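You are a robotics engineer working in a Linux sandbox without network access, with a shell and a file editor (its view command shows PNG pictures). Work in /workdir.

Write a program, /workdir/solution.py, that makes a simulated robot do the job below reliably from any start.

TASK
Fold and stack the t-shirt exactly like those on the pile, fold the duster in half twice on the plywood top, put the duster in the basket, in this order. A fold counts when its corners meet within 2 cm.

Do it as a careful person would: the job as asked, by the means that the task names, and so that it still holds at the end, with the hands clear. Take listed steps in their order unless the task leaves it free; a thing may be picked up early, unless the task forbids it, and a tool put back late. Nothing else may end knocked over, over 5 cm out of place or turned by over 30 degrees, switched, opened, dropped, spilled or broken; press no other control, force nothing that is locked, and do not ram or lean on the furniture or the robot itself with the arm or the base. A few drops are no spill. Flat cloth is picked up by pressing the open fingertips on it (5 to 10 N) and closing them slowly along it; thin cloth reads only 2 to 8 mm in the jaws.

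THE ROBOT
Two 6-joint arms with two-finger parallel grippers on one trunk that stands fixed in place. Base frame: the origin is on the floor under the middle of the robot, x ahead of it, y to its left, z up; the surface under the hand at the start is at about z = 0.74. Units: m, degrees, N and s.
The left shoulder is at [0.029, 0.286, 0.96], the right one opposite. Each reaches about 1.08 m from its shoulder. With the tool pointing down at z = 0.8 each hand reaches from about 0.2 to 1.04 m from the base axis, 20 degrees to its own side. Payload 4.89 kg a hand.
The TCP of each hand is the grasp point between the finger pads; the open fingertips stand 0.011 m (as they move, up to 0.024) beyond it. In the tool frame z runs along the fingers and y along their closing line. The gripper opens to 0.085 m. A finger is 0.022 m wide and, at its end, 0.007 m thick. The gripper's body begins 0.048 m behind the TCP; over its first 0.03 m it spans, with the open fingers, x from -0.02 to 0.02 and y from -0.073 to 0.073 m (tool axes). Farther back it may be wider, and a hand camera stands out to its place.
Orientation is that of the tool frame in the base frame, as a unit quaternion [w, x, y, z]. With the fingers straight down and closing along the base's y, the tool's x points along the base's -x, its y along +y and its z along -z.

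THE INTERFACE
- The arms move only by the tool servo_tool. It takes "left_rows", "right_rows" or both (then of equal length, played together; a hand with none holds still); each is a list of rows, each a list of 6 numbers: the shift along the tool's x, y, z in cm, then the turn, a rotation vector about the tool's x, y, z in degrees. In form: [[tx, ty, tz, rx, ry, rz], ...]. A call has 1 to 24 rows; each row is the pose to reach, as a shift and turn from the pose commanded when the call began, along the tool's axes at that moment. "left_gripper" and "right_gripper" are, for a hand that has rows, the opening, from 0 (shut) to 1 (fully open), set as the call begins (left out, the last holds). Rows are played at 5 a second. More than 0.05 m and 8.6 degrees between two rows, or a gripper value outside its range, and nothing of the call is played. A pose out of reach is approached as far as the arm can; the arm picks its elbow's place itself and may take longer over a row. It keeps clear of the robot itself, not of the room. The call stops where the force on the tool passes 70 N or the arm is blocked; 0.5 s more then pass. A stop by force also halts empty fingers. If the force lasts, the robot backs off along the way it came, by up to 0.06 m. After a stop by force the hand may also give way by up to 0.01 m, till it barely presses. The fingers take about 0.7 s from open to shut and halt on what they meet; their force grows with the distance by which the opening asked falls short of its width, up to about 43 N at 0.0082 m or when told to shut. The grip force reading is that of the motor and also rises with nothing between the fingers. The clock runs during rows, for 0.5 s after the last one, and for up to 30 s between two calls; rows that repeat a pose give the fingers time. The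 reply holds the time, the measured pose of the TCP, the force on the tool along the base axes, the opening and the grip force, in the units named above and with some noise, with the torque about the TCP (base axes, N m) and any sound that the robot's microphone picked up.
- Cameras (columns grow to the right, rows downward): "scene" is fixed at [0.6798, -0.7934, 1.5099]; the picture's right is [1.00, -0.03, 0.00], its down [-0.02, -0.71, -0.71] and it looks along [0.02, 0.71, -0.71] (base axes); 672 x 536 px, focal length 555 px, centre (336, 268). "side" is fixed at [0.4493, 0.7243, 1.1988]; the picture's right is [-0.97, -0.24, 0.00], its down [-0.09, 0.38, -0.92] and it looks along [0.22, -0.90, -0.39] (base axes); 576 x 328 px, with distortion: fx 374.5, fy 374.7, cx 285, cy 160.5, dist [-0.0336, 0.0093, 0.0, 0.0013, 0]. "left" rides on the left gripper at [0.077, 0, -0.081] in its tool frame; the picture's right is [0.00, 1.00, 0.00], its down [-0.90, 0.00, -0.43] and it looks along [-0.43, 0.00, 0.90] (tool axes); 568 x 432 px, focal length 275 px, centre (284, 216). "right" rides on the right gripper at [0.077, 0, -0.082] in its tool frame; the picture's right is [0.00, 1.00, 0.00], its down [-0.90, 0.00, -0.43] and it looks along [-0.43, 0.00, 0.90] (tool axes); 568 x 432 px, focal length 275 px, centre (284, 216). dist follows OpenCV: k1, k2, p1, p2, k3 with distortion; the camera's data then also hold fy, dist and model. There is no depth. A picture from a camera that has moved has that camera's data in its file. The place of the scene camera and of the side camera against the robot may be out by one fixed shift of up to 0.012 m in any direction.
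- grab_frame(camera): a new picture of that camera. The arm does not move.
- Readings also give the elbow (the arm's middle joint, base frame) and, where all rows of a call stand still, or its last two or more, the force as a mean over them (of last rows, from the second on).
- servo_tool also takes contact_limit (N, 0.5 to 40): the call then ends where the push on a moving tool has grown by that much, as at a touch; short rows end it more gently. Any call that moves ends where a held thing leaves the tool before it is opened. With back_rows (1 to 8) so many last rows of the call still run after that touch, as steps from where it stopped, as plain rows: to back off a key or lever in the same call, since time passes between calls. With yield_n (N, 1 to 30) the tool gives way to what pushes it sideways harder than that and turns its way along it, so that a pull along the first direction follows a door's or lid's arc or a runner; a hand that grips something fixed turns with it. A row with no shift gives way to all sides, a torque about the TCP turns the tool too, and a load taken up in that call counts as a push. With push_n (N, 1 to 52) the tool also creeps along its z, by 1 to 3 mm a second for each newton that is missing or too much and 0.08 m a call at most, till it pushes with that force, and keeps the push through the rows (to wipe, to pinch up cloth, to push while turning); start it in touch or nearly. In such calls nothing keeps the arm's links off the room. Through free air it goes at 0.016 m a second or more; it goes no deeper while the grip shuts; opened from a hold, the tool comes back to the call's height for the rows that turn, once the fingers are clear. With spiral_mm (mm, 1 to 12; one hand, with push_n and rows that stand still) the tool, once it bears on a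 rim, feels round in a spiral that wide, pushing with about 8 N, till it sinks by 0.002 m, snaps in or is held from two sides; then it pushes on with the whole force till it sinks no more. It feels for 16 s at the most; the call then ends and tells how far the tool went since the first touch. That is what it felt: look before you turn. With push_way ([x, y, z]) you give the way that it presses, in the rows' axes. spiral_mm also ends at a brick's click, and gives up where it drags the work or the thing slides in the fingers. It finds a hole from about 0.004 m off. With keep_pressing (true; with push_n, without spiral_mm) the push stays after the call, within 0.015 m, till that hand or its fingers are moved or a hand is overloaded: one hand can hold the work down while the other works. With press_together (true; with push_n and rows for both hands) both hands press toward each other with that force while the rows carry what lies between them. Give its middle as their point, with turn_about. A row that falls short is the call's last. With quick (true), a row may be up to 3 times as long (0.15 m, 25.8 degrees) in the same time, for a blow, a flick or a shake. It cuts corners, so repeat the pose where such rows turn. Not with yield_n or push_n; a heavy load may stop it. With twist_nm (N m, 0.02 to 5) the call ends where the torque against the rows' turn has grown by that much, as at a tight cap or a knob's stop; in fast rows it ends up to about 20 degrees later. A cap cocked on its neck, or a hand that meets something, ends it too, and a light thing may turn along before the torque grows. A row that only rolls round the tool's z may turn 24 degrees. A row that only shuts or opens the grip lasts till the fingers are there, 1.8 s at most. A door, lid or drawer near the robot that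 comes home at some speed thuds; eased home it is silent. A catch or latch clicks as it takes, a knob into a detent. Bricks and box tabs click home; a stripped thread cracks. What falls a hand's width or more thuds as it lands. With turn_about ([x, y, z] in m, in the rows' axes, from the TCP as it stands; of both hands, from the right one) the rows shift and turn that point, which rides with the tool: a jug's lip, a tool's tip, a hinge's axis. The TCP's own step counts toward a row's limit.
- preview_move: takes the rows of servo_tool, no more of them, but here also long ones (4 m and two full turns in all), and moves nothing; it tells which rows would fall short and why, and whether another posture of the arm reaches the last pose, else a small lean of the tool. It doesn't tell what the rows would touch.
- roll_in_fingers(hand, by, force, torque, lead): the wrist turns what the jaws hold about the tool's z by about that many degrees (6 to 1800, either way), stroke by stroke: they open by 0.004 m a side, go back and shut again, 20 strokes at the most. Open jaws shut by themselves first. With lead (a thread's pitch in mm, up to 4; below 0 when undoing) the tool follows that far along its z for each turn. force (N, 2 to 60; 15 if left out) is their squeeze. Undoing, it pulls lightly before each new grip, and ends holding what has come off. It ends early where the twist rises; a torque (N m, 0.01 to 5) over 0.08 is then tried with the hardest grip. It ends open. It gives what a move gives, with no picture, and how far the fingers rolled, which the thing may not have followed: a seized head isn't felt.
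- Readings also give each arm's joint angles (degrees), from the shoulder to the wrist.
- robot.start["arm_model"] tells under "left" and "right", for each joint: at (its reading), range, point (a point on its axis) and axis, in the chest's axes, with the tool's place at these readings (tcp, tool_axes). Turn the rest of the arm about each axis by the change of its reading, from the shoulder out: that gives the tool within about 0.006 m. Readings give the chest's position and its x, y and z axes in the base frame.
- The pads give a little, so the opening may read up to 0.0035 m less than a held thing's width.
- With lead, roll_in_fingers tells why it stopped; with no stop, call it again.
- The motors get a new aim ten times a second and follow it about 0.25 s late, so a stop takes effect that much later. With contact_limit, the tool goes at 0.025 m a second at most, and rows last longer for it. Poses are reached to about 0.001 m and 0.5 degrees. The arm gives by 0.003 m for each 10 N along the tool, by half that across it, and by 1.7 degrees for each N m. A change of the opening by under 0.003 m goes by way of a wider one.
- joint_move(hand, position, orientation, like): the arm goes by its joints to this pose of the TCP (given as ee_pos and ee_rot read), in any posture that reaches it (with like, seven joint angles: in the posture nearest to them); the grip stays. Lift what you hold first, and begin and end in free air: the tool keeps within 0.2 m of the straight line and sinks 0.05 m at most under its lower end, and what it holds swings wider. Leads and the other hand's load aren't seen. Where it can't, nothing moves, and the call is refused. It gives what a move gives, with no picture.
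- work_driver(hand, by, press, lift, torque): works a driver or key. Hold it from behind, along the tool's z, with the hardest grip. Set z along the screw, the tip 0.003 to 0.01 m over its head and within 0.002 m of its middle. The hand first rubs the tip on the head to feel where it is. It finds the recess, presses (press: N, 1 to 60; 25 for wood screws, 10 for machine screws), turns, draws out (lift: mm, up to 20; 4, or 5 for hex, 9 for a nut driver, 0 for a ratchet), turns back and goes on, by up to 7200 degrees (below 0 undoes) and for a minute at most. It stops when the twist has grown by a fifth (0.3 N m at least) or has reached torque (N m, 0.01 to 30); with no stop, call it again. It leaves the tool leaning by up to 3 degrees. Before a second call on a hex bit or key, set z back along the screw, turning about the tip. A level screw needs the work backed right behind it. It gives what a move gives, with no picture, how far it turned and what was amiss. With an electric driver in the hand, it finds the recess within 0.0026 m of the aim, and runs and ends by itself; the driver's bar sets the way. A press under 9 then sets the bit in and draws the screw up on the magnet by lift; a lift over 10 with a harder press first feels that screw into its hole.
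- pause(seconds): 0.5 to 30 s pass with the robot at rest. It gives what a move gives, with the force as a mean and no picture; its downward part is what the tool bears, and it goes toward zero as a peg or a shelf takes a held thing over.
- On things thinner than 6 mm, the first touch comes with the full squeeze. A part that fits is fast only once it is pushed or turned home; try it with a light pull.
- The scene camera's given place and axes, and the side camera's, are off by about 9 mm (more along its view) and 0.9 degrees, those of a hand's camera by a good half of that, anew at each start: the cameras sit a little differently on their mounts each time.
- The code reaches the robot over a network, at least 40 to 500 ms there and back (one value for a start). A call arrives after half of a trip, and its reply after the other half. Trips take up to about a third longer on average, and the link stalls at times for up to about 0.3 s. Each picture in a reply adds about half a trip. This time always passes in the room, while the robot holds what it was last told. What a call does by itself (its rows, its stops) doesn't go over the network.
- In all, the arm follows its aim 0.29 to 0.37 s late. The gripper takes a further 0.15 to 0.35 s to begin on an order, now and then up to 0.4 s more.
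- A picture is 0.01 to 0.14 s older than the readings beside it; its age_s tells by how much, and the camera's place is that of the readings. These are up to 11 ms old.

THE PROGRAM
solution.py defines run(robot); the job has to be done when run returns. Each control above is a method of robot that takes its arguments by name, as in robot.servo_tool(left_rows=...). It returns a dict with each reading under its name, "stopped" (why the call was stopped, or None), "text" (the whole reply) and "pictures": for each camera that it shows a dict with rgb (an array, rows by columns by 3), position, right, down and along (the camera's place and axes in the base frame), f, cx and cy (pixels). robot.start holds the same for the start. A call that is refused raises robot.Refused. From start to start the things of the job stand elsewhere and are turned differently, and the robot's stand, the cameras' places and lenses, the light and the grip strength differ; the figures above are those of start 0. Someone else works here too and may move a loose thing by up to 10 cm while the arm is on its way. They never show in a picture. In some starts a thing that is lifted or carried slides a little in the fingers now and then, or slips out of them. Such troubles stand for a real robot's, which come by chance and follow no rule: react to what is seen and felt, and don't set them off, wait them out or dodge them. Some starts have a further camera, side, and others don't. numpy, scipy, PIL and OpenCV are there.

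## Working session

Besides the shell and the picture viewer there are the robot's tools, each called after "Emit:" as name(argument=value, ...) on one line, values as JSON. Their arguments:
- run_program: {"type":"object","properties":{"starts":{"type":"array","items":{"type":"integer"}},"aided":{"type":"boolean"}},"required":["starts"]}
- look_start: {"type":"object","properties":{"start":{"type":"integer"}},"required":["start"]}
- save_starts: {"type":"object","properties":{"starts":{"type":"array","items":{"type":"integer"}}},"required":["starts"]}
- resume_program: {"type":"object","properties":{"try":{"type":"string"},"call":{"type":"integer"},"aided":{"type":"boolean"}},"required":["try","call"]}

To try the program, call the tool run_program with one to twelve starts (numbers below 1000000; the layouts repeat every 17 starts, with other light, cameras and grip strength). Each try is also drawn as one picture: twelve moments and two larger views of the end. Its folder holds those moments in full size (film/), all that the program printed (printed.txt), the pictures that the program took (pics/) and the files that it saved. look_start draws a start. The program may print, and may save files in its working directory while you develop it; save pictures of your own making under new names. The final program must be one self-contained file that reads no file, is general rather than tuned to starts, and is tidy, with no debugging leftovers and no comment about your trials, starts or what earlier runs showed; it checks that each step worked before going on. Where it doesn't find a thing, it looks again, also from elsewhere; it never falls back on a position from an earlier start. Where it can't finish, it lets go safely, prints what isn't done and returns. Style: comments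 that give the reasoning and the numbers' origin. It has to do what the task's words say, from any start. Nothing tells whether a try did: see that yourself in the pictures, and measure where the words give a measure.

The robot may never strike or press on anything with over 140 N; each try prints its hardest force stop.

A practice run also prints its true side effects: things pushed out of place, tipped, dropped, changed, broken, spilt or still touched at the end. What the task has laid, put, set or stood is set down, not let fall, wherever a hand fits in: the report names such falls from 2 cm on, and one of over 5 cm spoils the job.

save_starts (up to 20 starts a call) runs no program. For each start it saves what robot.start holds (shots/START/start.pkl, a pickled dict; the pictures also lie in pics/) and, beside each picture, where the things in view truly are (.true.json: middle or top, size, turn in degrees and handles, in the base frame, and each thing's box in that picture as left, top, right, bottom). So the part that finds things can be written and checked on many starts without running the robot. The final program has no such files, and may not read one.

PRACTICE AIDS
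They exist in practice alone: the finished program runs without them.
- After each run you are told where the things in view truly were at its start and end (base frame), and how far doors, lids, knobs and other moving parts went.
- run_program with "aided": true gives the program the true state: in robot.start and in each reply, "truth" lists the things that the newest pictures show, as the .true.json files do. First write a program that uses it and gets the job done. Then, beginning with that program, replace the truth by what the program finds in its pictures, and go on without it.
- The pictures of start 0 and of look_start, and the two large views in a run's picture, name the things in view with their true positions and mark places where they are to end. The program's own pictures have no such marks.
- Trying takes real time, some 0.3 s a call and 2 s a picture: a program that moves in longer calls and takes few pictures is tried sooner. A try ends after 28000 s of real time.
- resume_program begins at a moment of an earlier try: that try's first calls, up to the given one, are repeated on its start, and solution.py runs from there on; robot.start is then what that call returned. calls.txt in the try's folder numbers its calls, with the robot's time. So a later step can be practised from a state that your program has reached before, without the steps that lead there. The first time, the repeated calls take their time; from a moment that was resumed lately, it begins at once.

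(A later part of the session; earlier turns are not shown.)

```bash
cd /workdir && cat src/a_head.py src/b_arms.py src/c_view.py
```

```text
"""Fold the t-shirt like those on the pile and stack it, fold the duster twice, put it in the basket.

Every fold is made the same way: both hands pinch the cloth on the line where the crease is to be,
lift that line until the part to be folded hangs, and lay the cloth down again with that part
underneath. The fingers thus only ever hold creases, and the corners fall together by themselves.
The shirt lies print up and those on the pile are folded to the back, so it is never turned over.

Units are metres, degrees and newtons, in the robot's base frame. Heights are above the table.
"""
from collections import namedtuple
from contextlib import suppress
from functools import partial

import cv2
import numpy as np
from scipy.optimize import least_squares
from scipy.spatial import cKDTree
from scipy.spatial.transform import Rotation

HANDS = ("left", "right")
TABLE = 0.74    # z of the plywood top; each pinch feels for the cloth, so "about" is enough
PLYWOOD = np.array([(0.24, 1.02), (-1.1, 0.27)])    # x and y of its part within the arms' reach


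class Unfinished(Exception):
    """The job can't be taken further; the message says why."""


def unit(angle):
    return np.array([np.cos(np.radians(angle)), np.sin(np.radians(angle))])


def heading(vector):
    return np.degrees(np.arctan2(vector[1], vector[0]))


def wrap(angle, period=360):
    return (angle + period / 2) % period - period / 2


def on_plywood(points):
    return np.all((points > PLYWOOD[:, 0]) & (points < PLYWOOD[:, 1]), axis=-1)


class Frame:
    """Axes on the table: u runs from the origin in the direction of angle, v to its left."""

    def __init__(self, origin, angle):
        self.origin, self.angle = np.array(origin, float), angle
        self.u, self.v = unit(angle), unit(angle + 90)

    def point(self, u, v=0.0):
        return self.origin + u * self.u + v * self.v

    def shifted(self, u, v=0.0, turn=0.0):
        return Frame(self.point(u, v), self.angle + turn)

    def toward(self, other, share):
        return Frame(self.origin + share * (other.origin - self.origin),
                     self.angle + share * (other.angle - self.angle))

    def local(self, points):
        return (np.asarray(points) - self.origin) @ np.array([self.u, self.v]).T

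    def world(self, points):
        return self.origin + np.asarray(points) @ np.array([self.u, self.v])



# -------------------------------------------------------------------------------------------- arms
# A pose is an array of six: x, y and height of the shut fingertips, the yaw, and how far the
# fingers lean toward +x and +y. At yaw 0 the jaws close along y and the camera is on the -x side.

TIP = 0.024       # the shut fingertips stand this far beyond the TCP
WIDEST = 0.085    # the jaws' full opening
EMPTY = 0.0012    # empty jaws read up to 0.0003, one thickness of cloth 0.0015
DOWN = Rotation.from_quat([0, 1, 0, 0])


class Interrupted(Exception):
    """A move ended early: the cloth left the fingers, or an arm met something or fell short."""


def pose(point, height, yaw=0.0, lean=(0.0, 0.0)):
    return np.array([point[0], point[1], height, yaw, lean[0], lean[1]], float)


def at_height(spot, height):
    return pose(spot, height, spot[3], spot[4:])


def leaning(lean):
    return Rotation.from_rotvec([lean[1], -lean[0], 0], degrees=True)


def tool_at(spot):
    """The TCP's position and rotation for a pose."""
    turn = leaning(spot[4:]) * Rotation.from_euler("z", spot[3], degrees=True) * DOWN
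    return spot[:3] + [0, 0, TABLE] - turn.apply([0, 0, TIP]), turn


class Arms:
    """Moves the hands through poses.

    The robot counts rows from the pose last commanded, and a loaded arm stands off that pose. So
    the commanded pose is kept here, and set to the readings only when the hand rests in free air.
    """

    def __init__(self, robot):
        self.robot, self.reply = robot, robot.start
        self.bases = {hand: np.add(robot.start["chest position"],
                                   robot.start["arm_model"][hand]["point"][0]) for hand in HANDS}
        self.at = {hand: self.measured(hand, 0.0) for hand in HANDS}
        self.holding = set()

    def opening(self, hand):
        return self.reply[hand + "_opening"]

    def force(self, hand):
        return np.array(self.reply.get(hand + "_mean force", self.reply[hand + "_ft_force"]))

    def measured(self, hand, near_yaw):
        turn = Rotation.from_quat(np.roll(self.reply[hand + "_ee_rot"], -1))
        fingers = turn.apply([0, 0, 1])
        lean = np.degrees(np.arccos(np.clip(-fingers[2], -1, 1))) * unit(heading(fingers))
        yaw = heading((leaning(lean).inv() * turn * DOWN.inv()).apply([1, 0, 0]))
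        tip = self.reply[hand + "_ee_pos"] + TIP * fingers
        return pose(tip, tip[2] - TABLE, near_yaw + wrap(yaw - near_yaw), lean)

    def span(self):
        """How far apart the two hands' fingertips are."""
        return np.linalg.norm(self.measured("left", 0)[:2] - self.measured("right", 0)[:2])

    def reaches(self, hand, spot):
        """Whether the arm gets to the pose with its elbow still a little bent.

        The lengths are those of robot.start["arm_model"]: 0.242 from the TCP to the wrist, which is
        0.134 beside the arm's plane and 0.1 from the forearm's end. Upper arm and forearm span
        0.817 when straight.
        """
        place, turn = tool_at(spot)
        fingers = turn.apply([0, 0, 1])
        wrist = place - 0.242 * fingers - self.bases[hand]
        aside = np.degrees(np.arcsin(min(1, 0.134 / np.linalg.norm(wrist[:2]))))
        plane = heading(wrist) + (aside if hand == "left" else -aside)
        link = np.cross(fingers, [*unit(plane + 90), 0])
        end = wrist - 0.1 * link / np.linalg.norm(link)
        return np.hypot(end[:2] @ unit(plane), end[2]) < 0.795

    def outward(self, hand, point):
        return unit(heading(point[:2] - self.bases[hand][:2]))

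    def within_reach(self, hand, spot):
        """The pose, with the fingers leaning outward as far as the arm needs to get there.

        If that helps, they lean only across their closing line, so that both tips land alike.
        """
        way, outward = unit(spot[3]), self.outward(hand, spot)
        way = np.sign(way @ outward) * way if abs(way @ outward) > 0.4 else outward
        for extra in range(40):
            leant = spot + np.r_[np.zeros(4), extra * way]
            if self.reaches(hand, leant):
                break
        return leant

    def call(self, paths, opening=None, **options):
        """One call of servo_tool, with a list of poses for each hand that moves."""
        for hand, path in paths.items():
            place, turn = tool_at(self.at[hand])
            options[hand + "_rows"] = [
                [*(100 * turn.inv().apply(to - place)).tolist(),
                 *(turn.inv() * to_turn).as_rotvec(degrees=True).tolist()]
                for to, to_turn in map(tool_at, path)]
            if opening is not None:
                options[hand + "_gripper"] = opening / WIDEST
        self.reply = self.robot.servo_tool(**options)
        self.at.update({hand: path[-1] for hand, path in paths.items()})

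    def go(self, *stations, step=0.04, opening=None, rest=0):
        """Move through the stations, each a pose by hand; step is the way covered in one row."""
        stations = [{hand: self.within_reach(hand, spot) for hand, spot in station.items()}
                    for station in stations]
        ways = {hand: np.array([self.at[hand]] + [station[hand] for station in stations])
                for hand in stations[0]}
        legs = np.zeros(len(stations))
        for way in ways.values():    # a row may have 0.05 m and 8.6 degrees
            shifts = np.diff([tool_at(spot)[0] for spot in way], axis=0)
            legs = np.max([legs, np.linalg.norm(shifts, axis=1) / step,
                           np.linalg.norm(np.diff(way[:, 3:], axis=0), axis=1) / 7.5], axis=0)
        marks = np.r_[0, np.cumsum(legs + 1e-6)]
        shares = np.r_[0.5, np.ones(int(marks[-1])), 0.5]    # half rows start and stop it gently
        times = np.r_[np.cumsum(shares) / shares.sum(), np.ones(rest)] * marks[-1]
        for part in np.array_split(times, -(-len(times) // 24)):
            self.call({hand: np.column_stack([np.interp(part, marks, column) for column in way.T])
                       for hand, way in ways.items()}, opening)
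            self.check(ways)

    def check(self, hands):
        """Raise Interrupted unless these hands have arrived and still hold their cloth."""
        now = {hand: self.measured(hand, self.at[hand][3]) for hand in hands}
        short = any(np.linalg.norm(now[hand][:3] - self.at[hand][:3]) > 0.015 for hand in hands)
        lost = sorted(hand for hand in self.holding if self.opening(hand) < EMPTY)
        if short or self.reply["stopped"]:
            self.at.update(now)
        if lost:
            self.holding -= set(lost)
            raise Interrupted(f"the cloth slipped out of the {' and '.join(lost)} hand")
        if short:
            raise Interrupted(self.reply["stopped"] or "an arm fell short of its aim")

    def pinch(self, spots, width, floor, force):
        """Press the open fingertips on the cloth and shut them along it."""
        spots = {hand: self.within_reach(hand, spot) for hand, spot in spots.items()}
        # A leaning finger, 0.022 wide, touches down earlier by its corner.
        near = {hand: at_height(spot, floor + 0.01 + 0.011 * unit(np.hypot(*spot[4:]))[1])
                for hand, spot in spots.items()}
        self.go({hand: at_height(spot, np.clip(self.at[hand][2], spot[2] + 0.02, spot[2] + 0.1))
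                 for hand, spot in near.items()}, near, opening=width, rest=2)
        for hand in spots:
            if np.linalg.norm(self.force(hand)) < 2.5:
                self.at[hand] = np.r_[self.measured(hand, 0)[:3], self.at[hand][3:]]
        touch = {hand: at_height(spot, spot[2] - 0.007) for hand, spot in near.items()}
        # The fingers take no cloth along unless they press with 5 N before they begin to shut.
        for rows in (4, 2, 2, 3):
            self.call({hand: [spot] * rows for hand, spot in touch.items()}, push_n=force)
            if all(self.force(hand)[2] > 0.72 * force for hand in spots):
                break
        for opening in (width / 2, 0.0):
            self.call({hand: [spot] * 2 for hand, spot in touch.items()}, opening, push_n=force)
        # The push has moved the commanded pose along the fingers; the arm gives 0.003 m per 10 N.
        for hand, spot in touch.items():
            fingers = tool_at(spot)[1].apply([0, 0, 1])
            depth = (self.measured(hand, 0)[:3] - spot[:3] - 0.0003 * self.force(hand)) @ fingers
            self.at[hand] = spot + np.r_[depth * fingers, 0, 0, 0]
        self.holding |= set(spots)

    def let_go(self, width, hands=HANDS, rise=0.12):
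        """Open just enough to free the crease, which wider jaws would push about, and rise.

        The crease then rests on the lower finger of a leaning hand, which would turn it over by
        rising straight. So the first 0.025 slant back, by about twice the lean.
        """
        self.holding -= set(hands)
        spots, first = {hand: self.at[hand] for hand in hands}, min(rise, 0.025)
        self.go(spots, opening=width, rest=1)
        spots = {hand: spot + first * np.r_[-spot[4:] / 25, 1, 0, 0, 0]
                 for hand, spot in spots.items()}
        self.go(spots, {hand: at_height(spot, spot[2] + rise - first)
                        for hand, spot in spots.items()}, step=0.035)

# ---------------------------------------------------------------------------------------- pictures

RED, GREEN, BLUE = range(3)


class View:
    """A hand camera's picture, with the error of the camera's mount taken out.

    The mount's error is a shift (m) and a turn (radians) along the camera's own axes.
    """

    def __init__(self, picture, mount=np.zeros(6)):
        self.picture = picture
        self.rgb = cv2.GaussianBlur(np.asarray(picture["rgb"], np.float32), (0, 0), 0.7)
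        # In glare the red of shirt and plywood runs into the top of the scale. Their green and
        # blue then tell what it would be: the rule is fitted to well-lit pictures of both.
        red, green, blue = np.moveaxis(self.rgb, -1, 0)
        guess = 0.78 * green * (green / (blue + 1)) ** 1.85
        self.rgb[..., RED] = np.where(red > 248, np.maximum(red, guess), red)
        axes = np.array([picture["right"], picture["down"], picture["along"]])
        self.place = np.array(picture["position"]) + mount[:3] @ axes
        self.axes = Rotation.from_rotvec(mount[3:]).as_matrix() @ axes
        self.focal = picture["f"]
        self.centre = np.array([picture["cx"], picture["cy"]]) - 0.5    # to pixel indices

    def pixels(self, points, height):
        points = np.asarray(points, float)
        rays = (points - self.place[:2]) @ self.axes[:, :2].T
        rays += (TABLE + height - self.place[2]) * self.axes[:, 2]
        return self.centre + self.focal * rays[..., :2] / np.maximum(rays[..., 2:], 1e-3)

    def ground(self, pixels, height):
        slopes = (np.asarray(pixels, float) - self.centre) / self.focal
        rays = slopes @ self.axes[:2] + self.axes[2]
        drop = np.minimum(rays[..., 2:], -1e-3)
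        return self.place[:2] + rays[..., :2] * (TABLE + height - self.place[2]) / drop

    def shows(self, pixels):
        """Which pixels are in the picture and clear of the hand's own open fingers.

        The fingertips come up to a slope of 0.14 below the axis and leave a gap of 0.3 to either
        side; the palm begins at 0.63. Each figure is cut by 0.06 for the mount's play.
        """
        x, y = np.moveaxis((pixels - self.centre) / self.focal, -1, 0)
        inside = np.all(np.abs(pixels - self.centre) < self.centre - 3, axis=-1)
        return inside & ((y < 0.08) | (np.abs(x) < 0.24) & (y < 0.57))

    def tint(self, channel, against):
        """How far one colour channel outweighs another, from -1 to 1, whatever the brightness."""
        one, other = self.rgb[..., channel], self.rgb[..., against]
        return (one - other) / (one + other + 8)

    def on_table(self, image, points, height):
        """The image's values at these points, and which of the points the view shows."""
        pixels = self.pixels(points, height)
        return sample(image.astype(np.float32), pixels), self.shows(pixels)


def sample(image, pixels):
    columns, rows = np.moveaxis(np.atleast_2d(pixels).astype(np.float32), -1, 0)
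    return cv2.remap(image, np.atleast_2d(columns), np.atleast_2d(rows), cv2.INTER_LINEAR,
                     borderMode=cv2.BORDER_REPLICATE).reshape(pixels.shape[:-1] + image.shape[2:])


def grid(xs, ys, step):
    return np.stack(np.meshgrid(np.arange(*xs, step), np.arange(*ys, step), indexing="ij"), -1)


def find_mount(pictures, area):
    """The mount's error that makes pictures of one flat area, taken from several poses, agree.

    The cameras sit some 5 mm and 0.5 degrees off. A crease that is 5 mm off parts the corners by
    10 mm, half of what is allowed, so the error is worth measuring.
    """
    points = grid(*area, 0.003)
    mount = np.zeros(6)
    play = np.r_[[0.005] * 3, [np.radians(0.5)] * 3]
    for blur in (0.009, 0.003):    # first wide enough to bridge the error, then sharp
        views = [View(picture, mount) for picture in pictures]
        details = []
        for view in views:
            sigma = blur * view.focal / (view.place[2] - TABLE)
            layers = np.dstack([np.log(view.rgb[..., GREEN] + 8), 4 * view.tint(RED, GREEN)])
            details.append(cv2.GaussianBlur(layers, (0, 0), sigma)
                           - cv2.GaussianBlur(layers, (0, 0), 2 * sigma))
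        margin = np.ones((int(3 * blur / 0.003) * 2 + 1,) * 2, np.uint8)
        seen = np.array([cv2.erode(view.shows(view.pixels(points, 0.002)).astype(np.uint8), margin)
                         for view in views], bool)
        strength = np.max([np.abs(sample(detail, view.pixels(points, 0.002))).sum(-1) * mask
                           for view, detail, mask in zip(views, details, seen)], axis=0)
        strength[seen.sum(0) < 2] = 0
        chosen = np.argsort(strength, axis=None)[-6000:]    # the edges, the print and the knots
        spots, weights = points.reshape(-1, 2)[chosen], seen.reshape(len(views), -1, 1)[:, chosen]

        def disagreement(trial):
            values = np.array([sample(detail, View(picture, trial * play).pixels(spots, 0.002))
                               for picture, detail in zip(pictures, details)])
            mean = (values * weights).sum(0) / np.maximum(weights.sum(0), 1)
            return np.r_[((values - mean) * weights).ravel() / 0.01, trial]

        def slopes(trial):    # remap rounds to 1/32 pixel, so the differences need long steps
            return np.array([(disagreement(trial + step) - disagreement(trial - step)) / 0.2
                             for step in 0.1 * np.eye(6)]).T

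        mount = play * least_squares(disagreement, mount / play, slopes, loss="soft_l1",
                                     max_nfev=12, xtol=1e-3).x
    return mount
```

```bash
cd /workdir && cat src/d_find.py src/e_eye.py
```

```text
# ------------------------------------------------------------------------------------------ shapes
# All measured in the pictures. A shirt's frame has u from the hem toward the collar, and its
# origin in the middle of the crease that halves it.

PILE_SIDE = 0.143    # the shirts on the pile are twice this wide
SIDE = 0.131         # the side creases; they open out by 0.015 toward the ends while the shirt hangs
CREASE = 0.335       # from the hem; this brings the hem's corners under the ends of the shoulders
PILE_TOP = 0.04      # two folded shirts
RIM = 0.055          # the basket's height
BASKET_FLOOR = 0.004
NECK = [(0.688, 0.09), (0.70, 0.08), (0.686, 0.04), (0.681, 0.0)]
OPEN_SIDE = [(0, 0.248), (0.415, 0.249), (0.399, 0.297), (0.532, 0.381), (0.645, 0.211)] + NECK
FOLDED_SIDE = [(0, SIDE), (0.673, SIDE)] + NECK
PILED_SIDE = [(CREASE, PILE_SIDE), (0.669, PILE_SIDE)] + NECK


def shirt_shape(left, right):
    return np.vstack([left, np.multiply(right, [1, -1])[-2::-1]]) - [CREASE, 0]


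def rectangle(length, width):
    return np.array([(-1, -1), (1, -1), (1, 1), (-1, 1)]) * [length / 2, width / 2]


FLAT_SHIRT = shirt_shape(OPEN_SIDE, OPEN_SIDE)
STRIP = shirt_shape(FOLDED_SIDE, FOLDED_SIDE)
FOLDED_SHIRT = shirt_shape(PILED_SIDE, PILED_SIDE)
BASKET = rectangle(0.29, 0.33)


def rims_of(view, mask, height):
    """The rims of the mask's patches, largest first, as points on the plane at that height.

    Each comes with whether the view shows all of it. Patches under 400 pixels are noise.
    """
    fine = cv2.resize(mask.astype(np.float32), None, fx=2, fy=2).round().astype(np.uint8)
    rims = cv2.findContours(fine, cv2.RETR_EXTERNAL, cv2.CHAIN_APPROX_NONE)[0]
    rims = [rim[::2, 0] / 2 - 0.25 for rim in sorted(rims, key=cv2.contourArea, reverse=True)
            if cv2.contourArea(rim) > 4 * 400]
    return [(view.ground(rim[view.shows(rim)], height), view.shows(rim).all()) for rim in rims]


def distance_to(polygon, points):
    """How far each point is from the polygon's rim."""
    spans = np.roll(polygon, -1, axis=0) - polygon
    offsets = points[..., None, :] - polygon
    share = np.clip((offsets * spans).sum(-1) / np.maximum((spans ** 2).sum(-1), 1e-9), 0, 1)
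    return np.linalg.norm(offsets - share[..., None] * spans, axis=-1).min(-1)


def along(polygon, step=0.005):
    return np.vstack([np.linspace(start, end, int(np.linalg.norm(end - start) / step) + 1, False)
                      for start, end in zip(polygon, np.roll(polygon, -1, axis=0))])


def search(view, mask, shape, height, angles):
    """The frame, to 1 cm, in which the shape is most filled by the mask and least bordered by it."""
    step = 0.01
    cells = int(np.linalg.norm(shape, axis=1).max() / step) + 5
    points = grid(*np.add(PLYWOOD, [-cells * step, cells * step]), step)
    values, shown = view.on_table(mask, points, height)
    votes = (2 * values - 1) * (shown & on_plywood(points))
    best = -np.inf
    for angle in angles:
        stamp = np.zeros((2 * cells + 1,) * 2, np.float32)
        corners = Frame((0, 0), angle).world(shape)[:, ::-1] / step + cells
        cv2.fillPoly(stamp, [np.round(16 * corners).astype(np.int32)], 1, shift=4)
        stamp = 2 * stamp - cv2.dilate(stamp, np.ones((7, 7), np.uint8))
        scores = cv2.matchTemplate(votes, stamp, cv2.TM_CCORR)
        if scores.max() > best:
            best = scores.max()
            row, column = np.unravel_index(scores.argmax(), scores.shape)
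            frame = Frame(points[row + cells, column + cells], angle)
    return frame


def refine(frame, shape, edges):
    """Shift and turn the frame till the shape lies on the edge points near it."""
    for band in (0.04, 0.02):
        near = edges[distance_to(shape, frame.local(edges)) < band]
        if len(near) < 20:
            break

        def misses(trial):    # the angle is scaled to move the rim about as much as the shifts do
            return distance_to(shape, Frame(trial[:2], 100 * trial[2]).local(near))

        fit = least_squares(misses, np.r_[frame.origin, frame.angle / 100], loss="cauchy",
                            f_scale=band / 4).x
        frame = Frame(fit[:2], 100 * fit[2])
    return frame


def corner_frame(rim, angle):
    """A four-cornered cloth's frame, with u near the given angle, and its corners in that frame.

    Folded along v, a cloth that is a little skew misses by its length times the error in the one
    pair of edges and by its width times that in the other. So each pair counts by its square.
    """
    angle += wrap(cv2.minAreaRect(rim.astype(np.float32))[2] - angle, 90)
    corners = rim[np.argmax(Frame((0, 0), angle).local(rim) @ rectangle(2, 2).T, axis=0)]
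    spans = rectangle(1, 1).T @ corners
    errors = wrap(np.array([heading(spans[0]), heading(spans[1]) - 90]) - angle)
    frame = Frame(corners.mean(0), angle + np.average(errors, weights=(spans ** 2).sum(1)))
    return frame, frame.local(corners)


# ----------------------------------------------------------------------------------------- looking
# All measuring is done with the right hand's camera, whose error can be found by moving it.
# A viewpoint is the point on the table that it looks at, its distance and the hand's yaw.

PARKED = pose((0.42, 0.33), 0.33)    # the left hand waits beside the table, out of the picture
OVER_TABLE = [((0.58, -0.45), 0.6, 0), ((0.58, -0.45), 0.6, 90), ((0.5, -0.3), 0.62, -90)]
OVER_PILE = [((0.44, 0.06), 0.55, 90), ((0.5, -0.02), 0.6, 0), ((0.5, 0.0), 0.6, 180)]
OVER_BASKET = [((0.82, 0.07), 0.5, 180), ((0.78, 0.0), 0.6, 90), ((0.76, -0.02), 0.6, 0)]


class Sighting:
    """A thing as one view shows it: its frame, its shape in that frame, and its rim's points."""

    def __init__(self, view, colour, height, frame, shape, edges):
        self.view, self.colour, self.height = view, colour, height
        self.frame, self.shape, self.edges = frame, shape, edges
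        self.outline, self.size = frame.world(shape), np.ptp(shape, axis=0)
        self.confirmed = False    # whether a second look has shown it in the same place

    def offset(self, other):
        return np.abs(self.outline - other.outline).max()

    def corner_gap(self):
        """How far apart the corners of a folded duster lie; u points away from its crease.

        The rim shows whichever layer sticks out. Layers that are turned against each other widen
        its far end by the gap, and a crease that is off the middle lengthens it by half the gap.
        """
        (length, width), rim = self.size, self.frame.local(self.edges)
        crease = np.median(rim[(rim[:, 0] < 0) & (np.abs(rim[:, 1]) < 0.35 * width), 0])
        corners = rim[np.argmax(rim @ [[1, 1], [1, -1]], axis=0), 0]
        far_end = rim[rim[:, 0] > corners.min() - 0.02, 1]
        return np.hypot(2 * max(0, corners.max() - crease - length),
                        np.ptp(far_end) - width - 0.002)

    def covers(self, points, margin):
        outline = self.outline.astype(np.float32)
        depths = [cv2.pointPolygonTest(outline, point, True)
                  for point in points.reshape(-1, 2).tolist()]
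        return np.reshape(depths, points.shape[:-1]) > -margin


class Eye:
    """Finds the things with the right hand's camera."""

    def __init__(self, robot, arms):
        self.robot, self.arms = robot, arms
        self.mount = self.orange_level = self.pale_level = None

    def picture(self):
        return self.robot.grab_frame(camera="right")["pictures"]["right"]

    def picture_from(self, point, distance, yaw):
        """The camera sits 0.077 beside the fingers and 0.105 behind their tips. The middle of what
        they leave free of its picture is 10 degrees off their line. That ray is aimed at the point,
        from as nearly above as the arm reaches."""
        cos, sin = unit(10)
        tips_to_point = [0.077 - distance * sin, 0, distance * cos - 0.105]
        for extra in range(30):
            spot = pose(point, 0, yaw, extra * self.arms.outward("right", point) - 10 * unit(yaw))
            spot[:3] -= tool_at(spot)[1].apply(tips_to_point)
            if self.arms.reaches("right", spot):
                break
        self.arms.go({"left": PARKED, "right": spot}, opening=WIDEST, step=0.045, rest=2)
        return self.picture()

    def calibrate(self):
        """Measure how the camera sits on the hand and how it sees the colours."""
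        point, far, _ = OVER_TABLE[0]
        area = ((0.27, 1.0), (-1.05, -0.2))    # clear of the pile and the basket, which stand up
        for _ in range(3):
            pictures = [self.picture_from(point, *stance) for stance in
                        ((far, 0), (0.33, -90), (0.42, 0), (0.33, 90), (0.56, 90), (far, 0))]
            first, last = View(pictures[0]), View(pictures[-1])
            self.learn_colours(last, area)
            if not self.differ(first, last, self.orange, 0, grid(*area, 0.004)):
                self.mount = find_mount(pictures[1:], area)
                return
        raise Unfinished("the things on the table don't keep still")

    def learn_colours(self, view, area):
        points = grid(*area, 0.005)
        redness, shown = view.on_table(view.tint(RED, GREEN), points, 0)
        blueness, _ = view.on_table(view.tint(BLUE, RED), points, 0)
        level = 0.15    # plywood has 0.05 to 0.11, orange cloth 0.17 to 0.31
        for _ in range(3):
            wood, cloth = redness[shown & (redness < level)], redness[shown & (redness >= level)]
            if min(len(wood), len(cloth)) > 500:
                level = 0.6 * np.median(wood) + 0.4 * np.median(cloth)
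        self.orange_level = level
        # The white basket is bluer than plywood by about 0.17.
        self.pale_level = np.median(blueness[shown & (redness < level)]) + 0.07

    def orange(self, view):
        return view.tint(RED, GREEN) > self.orange_level

    def pale(self, view):
        return view.tint(BLUE, RED) > self.pale_level

    @staticmethod
    def blue(view):
        return view.tint(BLUE, RED) > 0.18    # the duster has about 0.38, white 0

    @staticmethod
    def lit(view):
        brightness = view.rgb.max(-1)    # the other hand, which may be in the way, is black
        return brightness > 0.55 * np.median(brightness)

    @staticmethod
    def is_wide(patch):
        """Whether these points of a 0.004 grid make up a band wider than 0.012."""
        return cv2.erode(patch.astype(np.uint8), np.ones((4, 4), np.uint8)).sum() > 25

    def differ(self, before, now, colour, height, points, among=True):
        """Whether the colour has come or gone."""
        was, shown_before = before.on_table(colour(before), points, height)
        has, shown_now = now.on_table(colour(now), points, height)
        clear = now.on_table(self.lit(now), points, height)[0] > 0.5
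        return self.is_wide((np.abs(was - has) > 0.5) & shown_before & shown_now & clear & among)

    def glance(self):
        """The view from where the camera is, and a grid on the table under it."""
        view = View(self.picture(), self.mount)
        return view, grid(*np.add.outer(view.place[:2], [-0.3, 0.3]), 0.004)

    def has_moved(self, cloth):
        """Whether the cloth lies elsewhere now, as far as the camera sees from where it is.

        Creases stand up to 0.012 high, and seem shifted by as much in a view that slants by 45
        degrees. What is seen at a flatter angle is left out.
        """
        now, points = self.glance()
        steep = np.linalg.norm(points - now.place[:2], axis=-1) < now.place[2] - TABLE
        return self.differ(cloth.view, now, cloth.colour, cloth.height, points,
                           steep & cloth.covers(points, 0.035))

    def has_gone(self, basket):
        """Whether plywood shows where the basket stood. What the hands carry may hide some of it."""
        now, points = self.glance()
        bare, shown = now.on_table(self.lit(now) & ~self.pale(now), points, basket.height)
        return self.is_wide((bare > 0.5) & shown & basket.covers(points, -0.01))

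    def views(self, viewpoints):
        return (View(self.picture_from(*viewpoint), self.mount) for viewpoint in viewpoints)

    def find(self, shape, colour, height, angles, viewpoints, slack, share=0.9, beside=None):
        """The thing of that shape, or None. That share of its outline, as far as it is in view and
        not on the thing beside it, must have an edge within the slack."""
        for view in self.views(viewpoints):
            mask = colour(view)
            edges = np.vstack([rim for rim, _ in rims_of(view, mask, height)] + [np.zeros((0, 2))])
            if beside:
                edges = edges[~beside.covers(edges, 0.02)]
            if len(edges) < 100:
                continue
            frame = refine(search(view, mask, shape, height, angles), shape, edges)
            outline = frame.world(along(shape))
            usable = view.shows(view.pixels(outline, height))
            if beside:
                usable &= ~beside.covers(outline, 0.025)
            gaps = cKDTree(edges).query(outline[usable])[0]
            if usable.mean() > 0.55 and np.mean(gaps < slack) > share:
                return Sighting(view, colour, height, frame, shape, edges)
        return None

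    def find_duster(self, angle, viewpoints, slack, size=None):
        """The duster, with u near the given angle, if it lies as a rectangle of that size."""
        height = 0.007    # in the basket, or folded on the plywood
        for view in self.views(viewpoints):
            rims = [rim for rim, whole in rims_of(view, self.blue(view), height)
                    if whole and on_plywood(rim.mean(0))]
            if rims:
                frame, corners = corner_frame(rims[0], angle)
                shape = rectangle(*(2 * np.abs(corners).mean(0) if size is None else size))
                duster = Sighting(view, self.blue, height, frame, shape, rims[0])
                if distance_to(duster.outline, duster.edges).max() < slack:
                    return duster
        return None
```

```bash
cd /workdir && cat src/f_job.py
```

```text
# --------------------------------------------------------------------------------------- the steps

class Hold:
    """How the two hands hold a crease that runs along v of a frame; the jaws close along u.

    They pinch at half to either side of v = middle and then draw apart by spread each, so that the
    crease doesn't sag. With vee each leans toward the other, which keeps the wrists apart. The
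    turns are their yaws against u: at (-90, 90) both cameras are on the outside.
    """

    def __init__(self, half, spread=0.0, vee=(0, 0), turns=(-90, 90), middle=0.0):
        self.half, self.spread, self.middle = half, spread, middle
        self.vee, self.turns = vee, turns

    def at(self, frame, u=0.0, height=0.0, tilt=0.0):
        """Both hands' poses. With tilt the fingers lean toward +u."""
        half = self.half + self.spread * (height > 0)
        return {hand: pose(frame.point(u, self.middle + side * half), height, frame.angle + turn,
                           tilt * frame.u - side * inward * frame.v)
                for hand, side, inward, turn in zip(HANDS, (1, -1), self.vee, self.turns)}


# How to pinch: the jaws' first opening, and the least and the most that they then read. A layer is
# doubled in the jaws and reads about 0.0035 (shirt) or 0.0028 (duster). Too little is a miss, or
# the top layer alone where both are needed. Too much is a wad, which squeezes out when lifted.
Grip = namedtuple("Grip", "width least most force", defaults=[7])
SHIRT_LAYER = Grip(0.04, 0.0015, 0.0065)
SHIRT_ANY = Grip(0.04, 0.0015, 0.012)
SHIRT_AND_FLAP = Grip(0.065, 0.0055, 0.014)
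DUSTER_LAYER = Grip(0.045, 0.0018, 0.0065)
DUSTER_HALVES = Grip(0.05, 0.0018, 0.012)    # the first crease takes the lower half along
DUSTER_CREASE = Grip(0.04, 0.0018, 0.014, force=5)
SLANT, FOLD_VEE = 0.18, (5, 25)

TILT = 25    # fingers that point along the laid cloth leave its crease lying, not standing
# The strip is held this far from its middle. That takes a side flap along, near enough to its
# centre of weight for it to hang straight, and leaves room for both wrists.
STRIP_GRIP = 0.072
# Where the duster is folded: clear of the pile, and askew so that the arms reach both creases.
HALF_PLACE = Frame((0.596, -0.301), 60)
PACKET_PLACE = HALF_PLACE.shifted(0, turn=-90)
CORNER_GAP = 0.02    # what the task allows


class Job:
    def __init__(self, robot):
        self.arms = Arms(robot)
        self.eye = Eye(robot, self.arms)
        self.taken_from = None    # the poses in which the cloth was last pinched
        self.pile = self.basket = self.packet = None

    def carry(self, hold, *stations, **pace):
        """Take both hands through the stations, each given as to Hold.at."""
        self.arms.go(*(hold.at(*station) for station in stations), **pace)

    def pick_up(self, seen, hold, place, lift, grip, floor=0.0):
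        """Pinch the cloth at one station and take it through those of the lift."""
        arms, spots = self.arms, hold.at(*place)
        arms.go(*({hand: at_height(spot, height) for hand, spot in spots.items()}
                  for height in (0.17, 0.09)), opening=WIDEST, rest=2)
        if not seen.confirmed and self.eye.has_moved(seen):
            raise Interrupted("the cloth has been moved")
        self.taken_from, loose = spots, spots
        for _ in range(3):
            arms.pinch(loose, grip.width, floor, grip.force)
            loose = {hand: spots[hand] for hand in HANDS
                     if not grip.least < arms.opening(hand) < grip.most}
            if not loose:
                # Pressed tips slide by a millimetre or two. Made up for afterwards, that would
                # stretch the duster with 4 N, and the inner layers would creep out of the jaws.
                hold.half = arms.span() / 2
                try:
                    return self.carry(hold, *lift, step=0.035)
                except Interrupted:
                    # Cloth that slips early falls back where it was and can be pinched again.
                    loose = {hand: spots[hand] for hand in spots if hand not in arms.holding}
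                    if not loose or arms.at["right"][2] > floor + 0.1:
                        raise
                    arms.go({hand: at_height(spot, floor + 0.01) for hand, spot in spots.items()})
            arms.let_go(grip.width, list(loose), rise=0.025)
        raise Interrupted("the fingers get no hold of the cloth")

    def put_back(self):
        """Lay what the hands still hold where it was taken from, and leave them open and high."""
        arms = self.arms
        heights = [arms.at[hand][2] for hand in HANDS]
        if arms.holding and min(heights) > 0.02:
            arms.holding.clear()
            arms.go(*({hand: at_height(spot, level) for hand, spot in self.taken_from.items()}
                      for level in (max(heights), 0.018)), step=0.03)
        arms.let_go(0.04, rise=max(0.0, 0.15 - min(arms.at[hand][2] for hand in HANDS)))

    def step(self, name, seen, find, act, find_result):
        """Act on the thing seen and give the result found. While that isn't there and the thing is
        found as it was before, try again."""
        for _ in range(4):
            if seen is None:
                break
            try:
                act(seen)
                result = find_result()
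                if result:
                    return result
                print(f"{name}: it doesn't lie as it should")
            except Interrupted as trouble:
                print(f"{name}: {trouble}")
                self.put_back()
            before, seen = seen, find()
            if seen:
                seen.confirmed = seen.offset(before) < 0.005
        raise Unfinished(f"couldn't {name}")

    # ----- the shirt

    def find_pile(self, height=PILE_TOP / 2, slack=0.025):    # it is widest half way up
        return self.eye.find(FOLDED_SHIRT, self.eye.orange, height, range(-45, 46, 3), OVER_PILE,
                             slack)

    def find_shirt(self, shape, angles):
        return self.eye.find(shape, self.eye.orange, 0.003, angles, OVER_TABLE, slack=0.02,
                             beside=self.pile)

    def fold_and_stack_shirt(self):
        self.eye.calibrate()
        self.pile = self.find_pile()
        if not self.pile:
            raise Unfinished("the pile isn't to be seen")
        find_flat = partial(self.find_shirt, FLAT_SHIRT, range(-180, 180, 5))
        shirt = find_flat()
        if not shirt:
            raise Unfinished("no flat t-shirt is to be seen")
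        # The shirt lies across in front of the robot; its collar points left or right.
        collar_left = shirt.frame.u[1] > 0
        angles = np.arange(-45, 46, 3) + (90 if collar_left else -90)
        near_folded = (FOLDED_SIDE, OPEN_SIDE) if collar_left else (OPEN_SIDE, FOLDED_SIDE)
        find_half = partial(self.find_shirt, shirt_shape(*near_folded), angles)
        find_strip = partial(self.find_shirt, STRIP, angles)
        shirt = self.step("fold the shirt's near side", shirt, find_flat, self.fold_near_side,
                          find_half)
        self.step("fold the shirt's far side", shirt, find_half, self.fold_far_side, find_strip)
        self.pile = self.find_pile() or self.pile
        shirt = find_strip()
        if shirt and self.beyond_left_hand(shirt) > 0.03:
            shirt = self.step("draw the shirt within reach", shirt, find_strip, self.draw_nearer,
                              find_strip)
        self.pile = self.step("stack the shirt", shirt, find_strip, self.stack, self.find_stack)

    @staticmethod
    def across(shirt):
        """The shirt's frame, turned so that u runs across it away from the robot."""
        return shirt.frame.shifted(0, turn=-90 * np.sign(shirt.frame.u[1]))

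    def fold_side(self, shirt, crease, lift, lay):
        # 0.31 to either side is 0.025 inside the hem and the shoulder. The cameras are inside.
        # The knit is stretchy: a spread of 0.01 tautens it with 2 N.
        hold = Hold(0.31, 0.01, turns=(90, -90))
        self.pick_up(shirt, hold, (crease,), lift, SHIRT_LAYER)
        self.carry(hold, *lay, step=0.03)
        self.arms.let_go(0.03)

    def fold_near_side(self, shirt):
        """The side with its sleeve is 0.25 long and must hang clear before it is laid under. The
        same move brings the shirt toward the robot, so that the left hand reaches the far crease,
        and close up to the pile. With the collar to the left it is turned a little toward the
        way that it will lie on the pile."""
        start = self.across(shirt)
        turn = np.clip((-5 if shirt.frame.u[1] > 0 else -2) - start.angle, -10, 10)
        middle = (0.465, self.pile.outline[:, 1].min() - 0.37)
        start, end = start.shifted(-SIDE), Frame(middle, start.angle + turn).shifted(-SIDE)
        self.fold_side(shirt, start,
                       [(start, 0.005, 0.04), (start.toward(end, 0.3), 0.1, 0.2),
                        (start.toward(end, 0.7), 0.23, 0.31), (end, 0.3, 0.27)],
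                       [(end, 0.145, 0.125, TILT / 2), (end, 0.015, 0.012, TILT)])

    def fold_far_side(self, shirt):
        """The crease goes round the first one on an arc, so the folded side stays where it is."""
        crease = self.across(shirt).shifted(SIDE)
        self.fold_side(shirt, crease,
                       [(crease, -0.008, 0.04), (crease, -0.06, 0.13), (crease, -0.15, 0.21),
                        (crease, -0.25, 0.245)],
                       [(crease, -0.12, 0.105, -TILT / 2), (crease, -0.012, 0.014, -TILT)])

    def beyond_left_hand(self, shirt):
        """How far the left hand's place on the last crease is past the 0.89 it reaches upright."""
        place = shirt.frame.point(0, STRIP_GRIP)
        return np.linalg.norm(place - self.arms.bases["left"][:2]) - 0.89

    @staticmethod
    def strip_hold(shirt, half):
        """With the collar to the left, the right wrist can't turn its camera to the outside. That
        hand then leans to make room for it."""
        if shirt.frame.u[1] > 0:
            return Hold(half, 0.002, vee=(2, 18), turns=(-90, -90))
        return Hold(half, 0.002, vee=(5, 5))

    def draw_nearer(self, shirt):
        """Draw the strip along by its left end, high enough for that end to come onto the pile."""
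        way = np.sign(shirt.frame.u[1])
        end = shirt.frame.shifted(way * 0.3)
        pull = way * (self.beyond_left_hand(shirt) / 0.85 + 0.01)    # 0.85 of it is toward the arm
        self.pick_up(shirt, self.strip_hold(shirt, 0.105), (end,),
                     [(end, 0.15 * pull, 0.04), (end, 0.6 * pull, 0.07),
                      (end, pull, PILE_TOP + 0.015)], SHIRT_ANY)
        self.arms.let_go(0.04)

    def stack(self, shirt):
        """Lift the strip by its middle till both halves hang (0.365), and lay it on the pile from
        the collar's end to the crease's. The last 0.03 of the cloth is in the jaws."""
        strip, pile = shirt.frame.shifted(0.009), self.pile.frame
        hold, way = self.strip_hold(shirt, STRIP_GRIP), np.sign(strip.u[1])
        self.pick_up(shirt, hold, (strip,),
                     [(strip, 0, 0.03), (strip, way * 0.04, 0.2), (strip, way * 0.11, 0.41)],
                     SHIRT_AND_FLAP)
        halfway = Frame(pile.point(0.33, -0.19), (strip.angle + pile.angle) / 2)
        self.carry(hold, (halfway, 0, 0.43), (pile, 0.435, 0.42), step=0.035)
        self.carry(hold, (pile, 0.42, PILE_TOP + 0.33), (pile, 0.147, PILE_TOP + 0.085, 8),
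                   (pile, 0.036, PILE_TOP + 0.022, 15), step=0.03)
        self.arms.let_go(0.035)

    def find_stack(self):
        """The pile, if the shirt on it hasn't changed its outline."""
        stack = self.find_pile(PILE_TOP + 0.015, slack=0.035)
        return stack if stack and stack.offset(self.pile) < 0.035 else None

    # ----- the duster
    # Once it is folded, the u of its frame points away from the last crease. Folded twice it is a
    # packet, with both halves of the first crease along its side toward -v.

    def fold_duster(self):
        find_flat = partial(self.eye.find_duster, 0, OVER_BASKET, 0.016)    # its edges are wavy
        flat = find_flat()
        if not flat:
            raise Unfinished("no flat duster is to be seen")
        length, width = flat.size
        find_half = partial(self.find_fold, HALF_PLACE, (length / 2, width))
        half = self.step("fold the duster once", flat, find_flat, self.fold_once, find_half)
        self.packet = self.step("fold the duster again", half, find_half, self.fold_again,
                                partial(self.find_packet, (width / 2, length / 2)))

    def find_fold(self, place, size, lay_again=None, yaw=HALF_PLACE.angle):
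        """The duster, folded to that size and lying about at that place, if its corners meet.

        Layers that hang from their crease fall into line by themselves, so a packet that is untidy
        is laid again. In the end 0.003 is allowed for the error of measuring.
        """
        viewpoints = [(place.origin, 0.3, yaw), (place.origin, 0.45, yaw), (place.origin, 0.55, 0)]
        find = partial(self.eye.find_duster, place.angle, viewpoints, 0.05, size)
        duster = find()
        for _ in range(2):
            if lay_again and duster and duster.corner_gap() > CORNER_GAP:
                try:
                    lay_again(duster)
                except Interrupted as trouble:
                    print(f"tidy the duster: {trouble}")
                    self.put_back()
                duster = find()
        return duster if duster and duster.corner_gap() < CORNER_GAP + 0.003 else None

    def find_packet(self, size):
        return self.find_fold(PACKET_PLACE, size, self.lay_packet_again)

    @staticmethod
    def middle_line(duster, turn=0):
        """The frame of the line that halves the duster, and half that line's length. The edges are
        wavy, so the line's ends are taken from the rim."""
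        frame = duster.frame.shifted(0, turn=turn)
        rim = frame.local(duster.edges)
        ends = rim[np.abs(rim[:, 0]) < 0.012, 1]
        return frame.shifted(0, (ends.max() + ends.min()) / 2), np.ptp(ends) / 2

    @staticmethod
    def narrow_hold(half, vee):
        """Hold the second crease 0.026 from the open edges and 0.02 from the first crease."""
        return Hold(half - 0.023, -0.0005, vee, middle=-0.003)

    def draw_down(self, hold, crease, slant, first, *others):
        """Take the hands through stations toward the crease, slanting in from its +v side."""
        def station(u, height, tilt):
            return crease.shifted(0, slant * u), u, height, tilt

        self.carry(hold, station(*first), step=0.03, rest=5)    # a second to stop swinging
        self.carry(hold, *(station(*other) for other in others), step=0.02)

    def lay(self, hold, place, hanging, slant=0.0):
        """Lay down what hangs, with its middle at that place and its crease toward -u.

        It is given a second to stop swinging. The hands then travel 1.4 times what they sink,
        which draws every layer taut from the crease, and so their corners together.
        """
        self.draw_down(hold, place.shifted(-hanging / 2), slant, (1.6 * hanging, hanging + 0.02, 0),
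                       (1.35 * hanging, 0.9 * hanging, TILT / 2),
                       (0.35 * hanging, 0.28 * hanging, TILT), (0, 0.013, TILT))
        self.arms.let_go(0.028)

    def fold_once(self, duster):
        """Lift the duster out by its middle line and lay it on the plywood, one half under."""
        line, half = self.middle_line(duster)
        hold, hanging = Hold(half - 0.025, turns=(-90, -90)), duster.size[0] / 2
        clear = hanging + RIM + 0.05
        self.pick_up(duster, hold, (line,), [(line, 0, 0.04), (line, -0.03, clear)], DUSTER_LAYER,
                     floor=BASKET_FLOOR)
        self.carry(hold, (line.toward(HALF_PLACE.shifted(hanging), 0.8), 0, clear), step=0.035)
        self.lay(hold, HALF_PLACE, hanging)

    def fold_again(self, duster):
        """The left hand is at the open edges, and needs more room there to catch both."""
        line, half = self.middle_line(duster, turn=-90)
        hold, hanging = self.narrow_hold(half, FOLD_VEE), duster.size[1] / 2
        self.pick_up(duster, hold, (line,), [(line, 0.005, 0.04), (line, 0.04, 0.83 * hanging)],
                     DUSTER_HALVES, floor=0.002)
        self.lay(hold, PACKET_PLACE, hanging, SLANT)

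    def take_packet(self, duster, floor=0.0):
        """One finger comes down beside the crease and the other above the cloth. The hand leans
        so that the first is the lower: it gets under the crease, and that rides up it into the
        jaws with all its layers. A pinch from on top would take the upper layers alone."""
        hold, rim = self.narrow_hold(duster.size[1] / 2, (15, 15)), duster.frame.local(duster.edges)
        left, right = (duster.frame.point(rim[np.abs(rim[:, 1] - v) < 0.012, 0].min(), v)
                       for v in (hold.half, -hold.half))
        crease = Frame((left + right) / 2, heading(left - right) - 90)
        beside = DUSTER_CREASE.width / 2 - 0.007    # the lower finger lands 0.007 off the crease
        self.pick_up(duster, hold, (crease, beside, 0, 15),
                     [(crease, 0.025, 0.05, 10), (crease, 0.09, duster.size[0])], DUSTER_CREASE,
                     floor + 0.002)
        return hold, crease

    def lay_packet_again(self, duster):
        hold, _ = self.take_packet(duster)
        self.lay(hold, PACKET_PLACE, duster.size[0], SLANT)

    def put_duster_away(self):
        self.step("put the duster in the basket", self.packet,
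                  partial(self.find_packet, self.packet.size), self.carry_to_basket,
                  self.find_in_basket)

    def carry_to_basket(self, duster):
        # Its far sides may be against the wall, which is as pale: half its outline must do.
        self.basket = self.eye.find(BASKET, self.eye.pale, RIM, range(-45, 46, 3), OVER_BASKET,
                                    slack=0.015, share=0.45)
        if not self.basket:
            raise Unfinished("the basket isn't to be seen")
        hanging, clear = duster.size[0], duster.size[0] + RIM + 0.05
        hold, crease = self.take_packet(duster)
        self.carry(hold, (crease, 0.12, clear), (self.basket.frame, 0.03, clear, 15), step=0.035,
                   rest=2)
        if self.eye.has_gone(self.basket):
            self.carry(hold, (crease, 0.15, clear), step=0.035)
            self.lay(hold, PACKET_PLACE, hanging, SLANT)
            raise Interrupted("the basket has been moved")
        self.lay_in_basket(hold, hanging)

    def lay_in_basket(self, hold, hanging):
        """As on the plywood, but with the shorter run and the smaller tilt that there is room for.
        It ends a little past the middle, so that the leaning hands stay clear of the near rim."""
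        self.draw_down(hold, self.basket.frame.shifted(0.018 - hanging / 2), SLANT,
                       (0.147, hanging + 0.03, 20), (0.132, 0.85 * hanging, 20), (0.032, 0.04, 20),
                       (0, 0.018, 15))
        self.arms.let_go(0.028, rise=0.15)

    def lay_in_basket_again(self, duster):
        hold, _ = self.take_packet(duster, BASKET_FLOOR)
        self.lay_in_basket(hold, duster.size[0])

    def find_in_basket(self):
        duster = self.find_fold(self.basket.frame, self.packet.size, self.lay_in_basket_again, 180)
        return duster if duster and self.basket.covers(duster.edges, -0.01).all() else None


def run(robot):
    job = Job(robot)
    tasks = [("fold and stack the t-shirt", job.fold_and_stack_shirt),
             ("fold the duster twice", job.fold_duster),
             ("put the duster in the basket", job.put_duster_away)]
    try:
        while tasks:
            tasks[0][1]()
            print("Done:", tasks.pop(0)[0])
    except (Unfinished, Interrupted, robot.Refused) as reason:
        print(f"Stopped: {reason}. Not done:", "; ".join(name for name, _ in tasks))
        with suppress(Interrupted, robot.Refused):
            job.put_back()
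```

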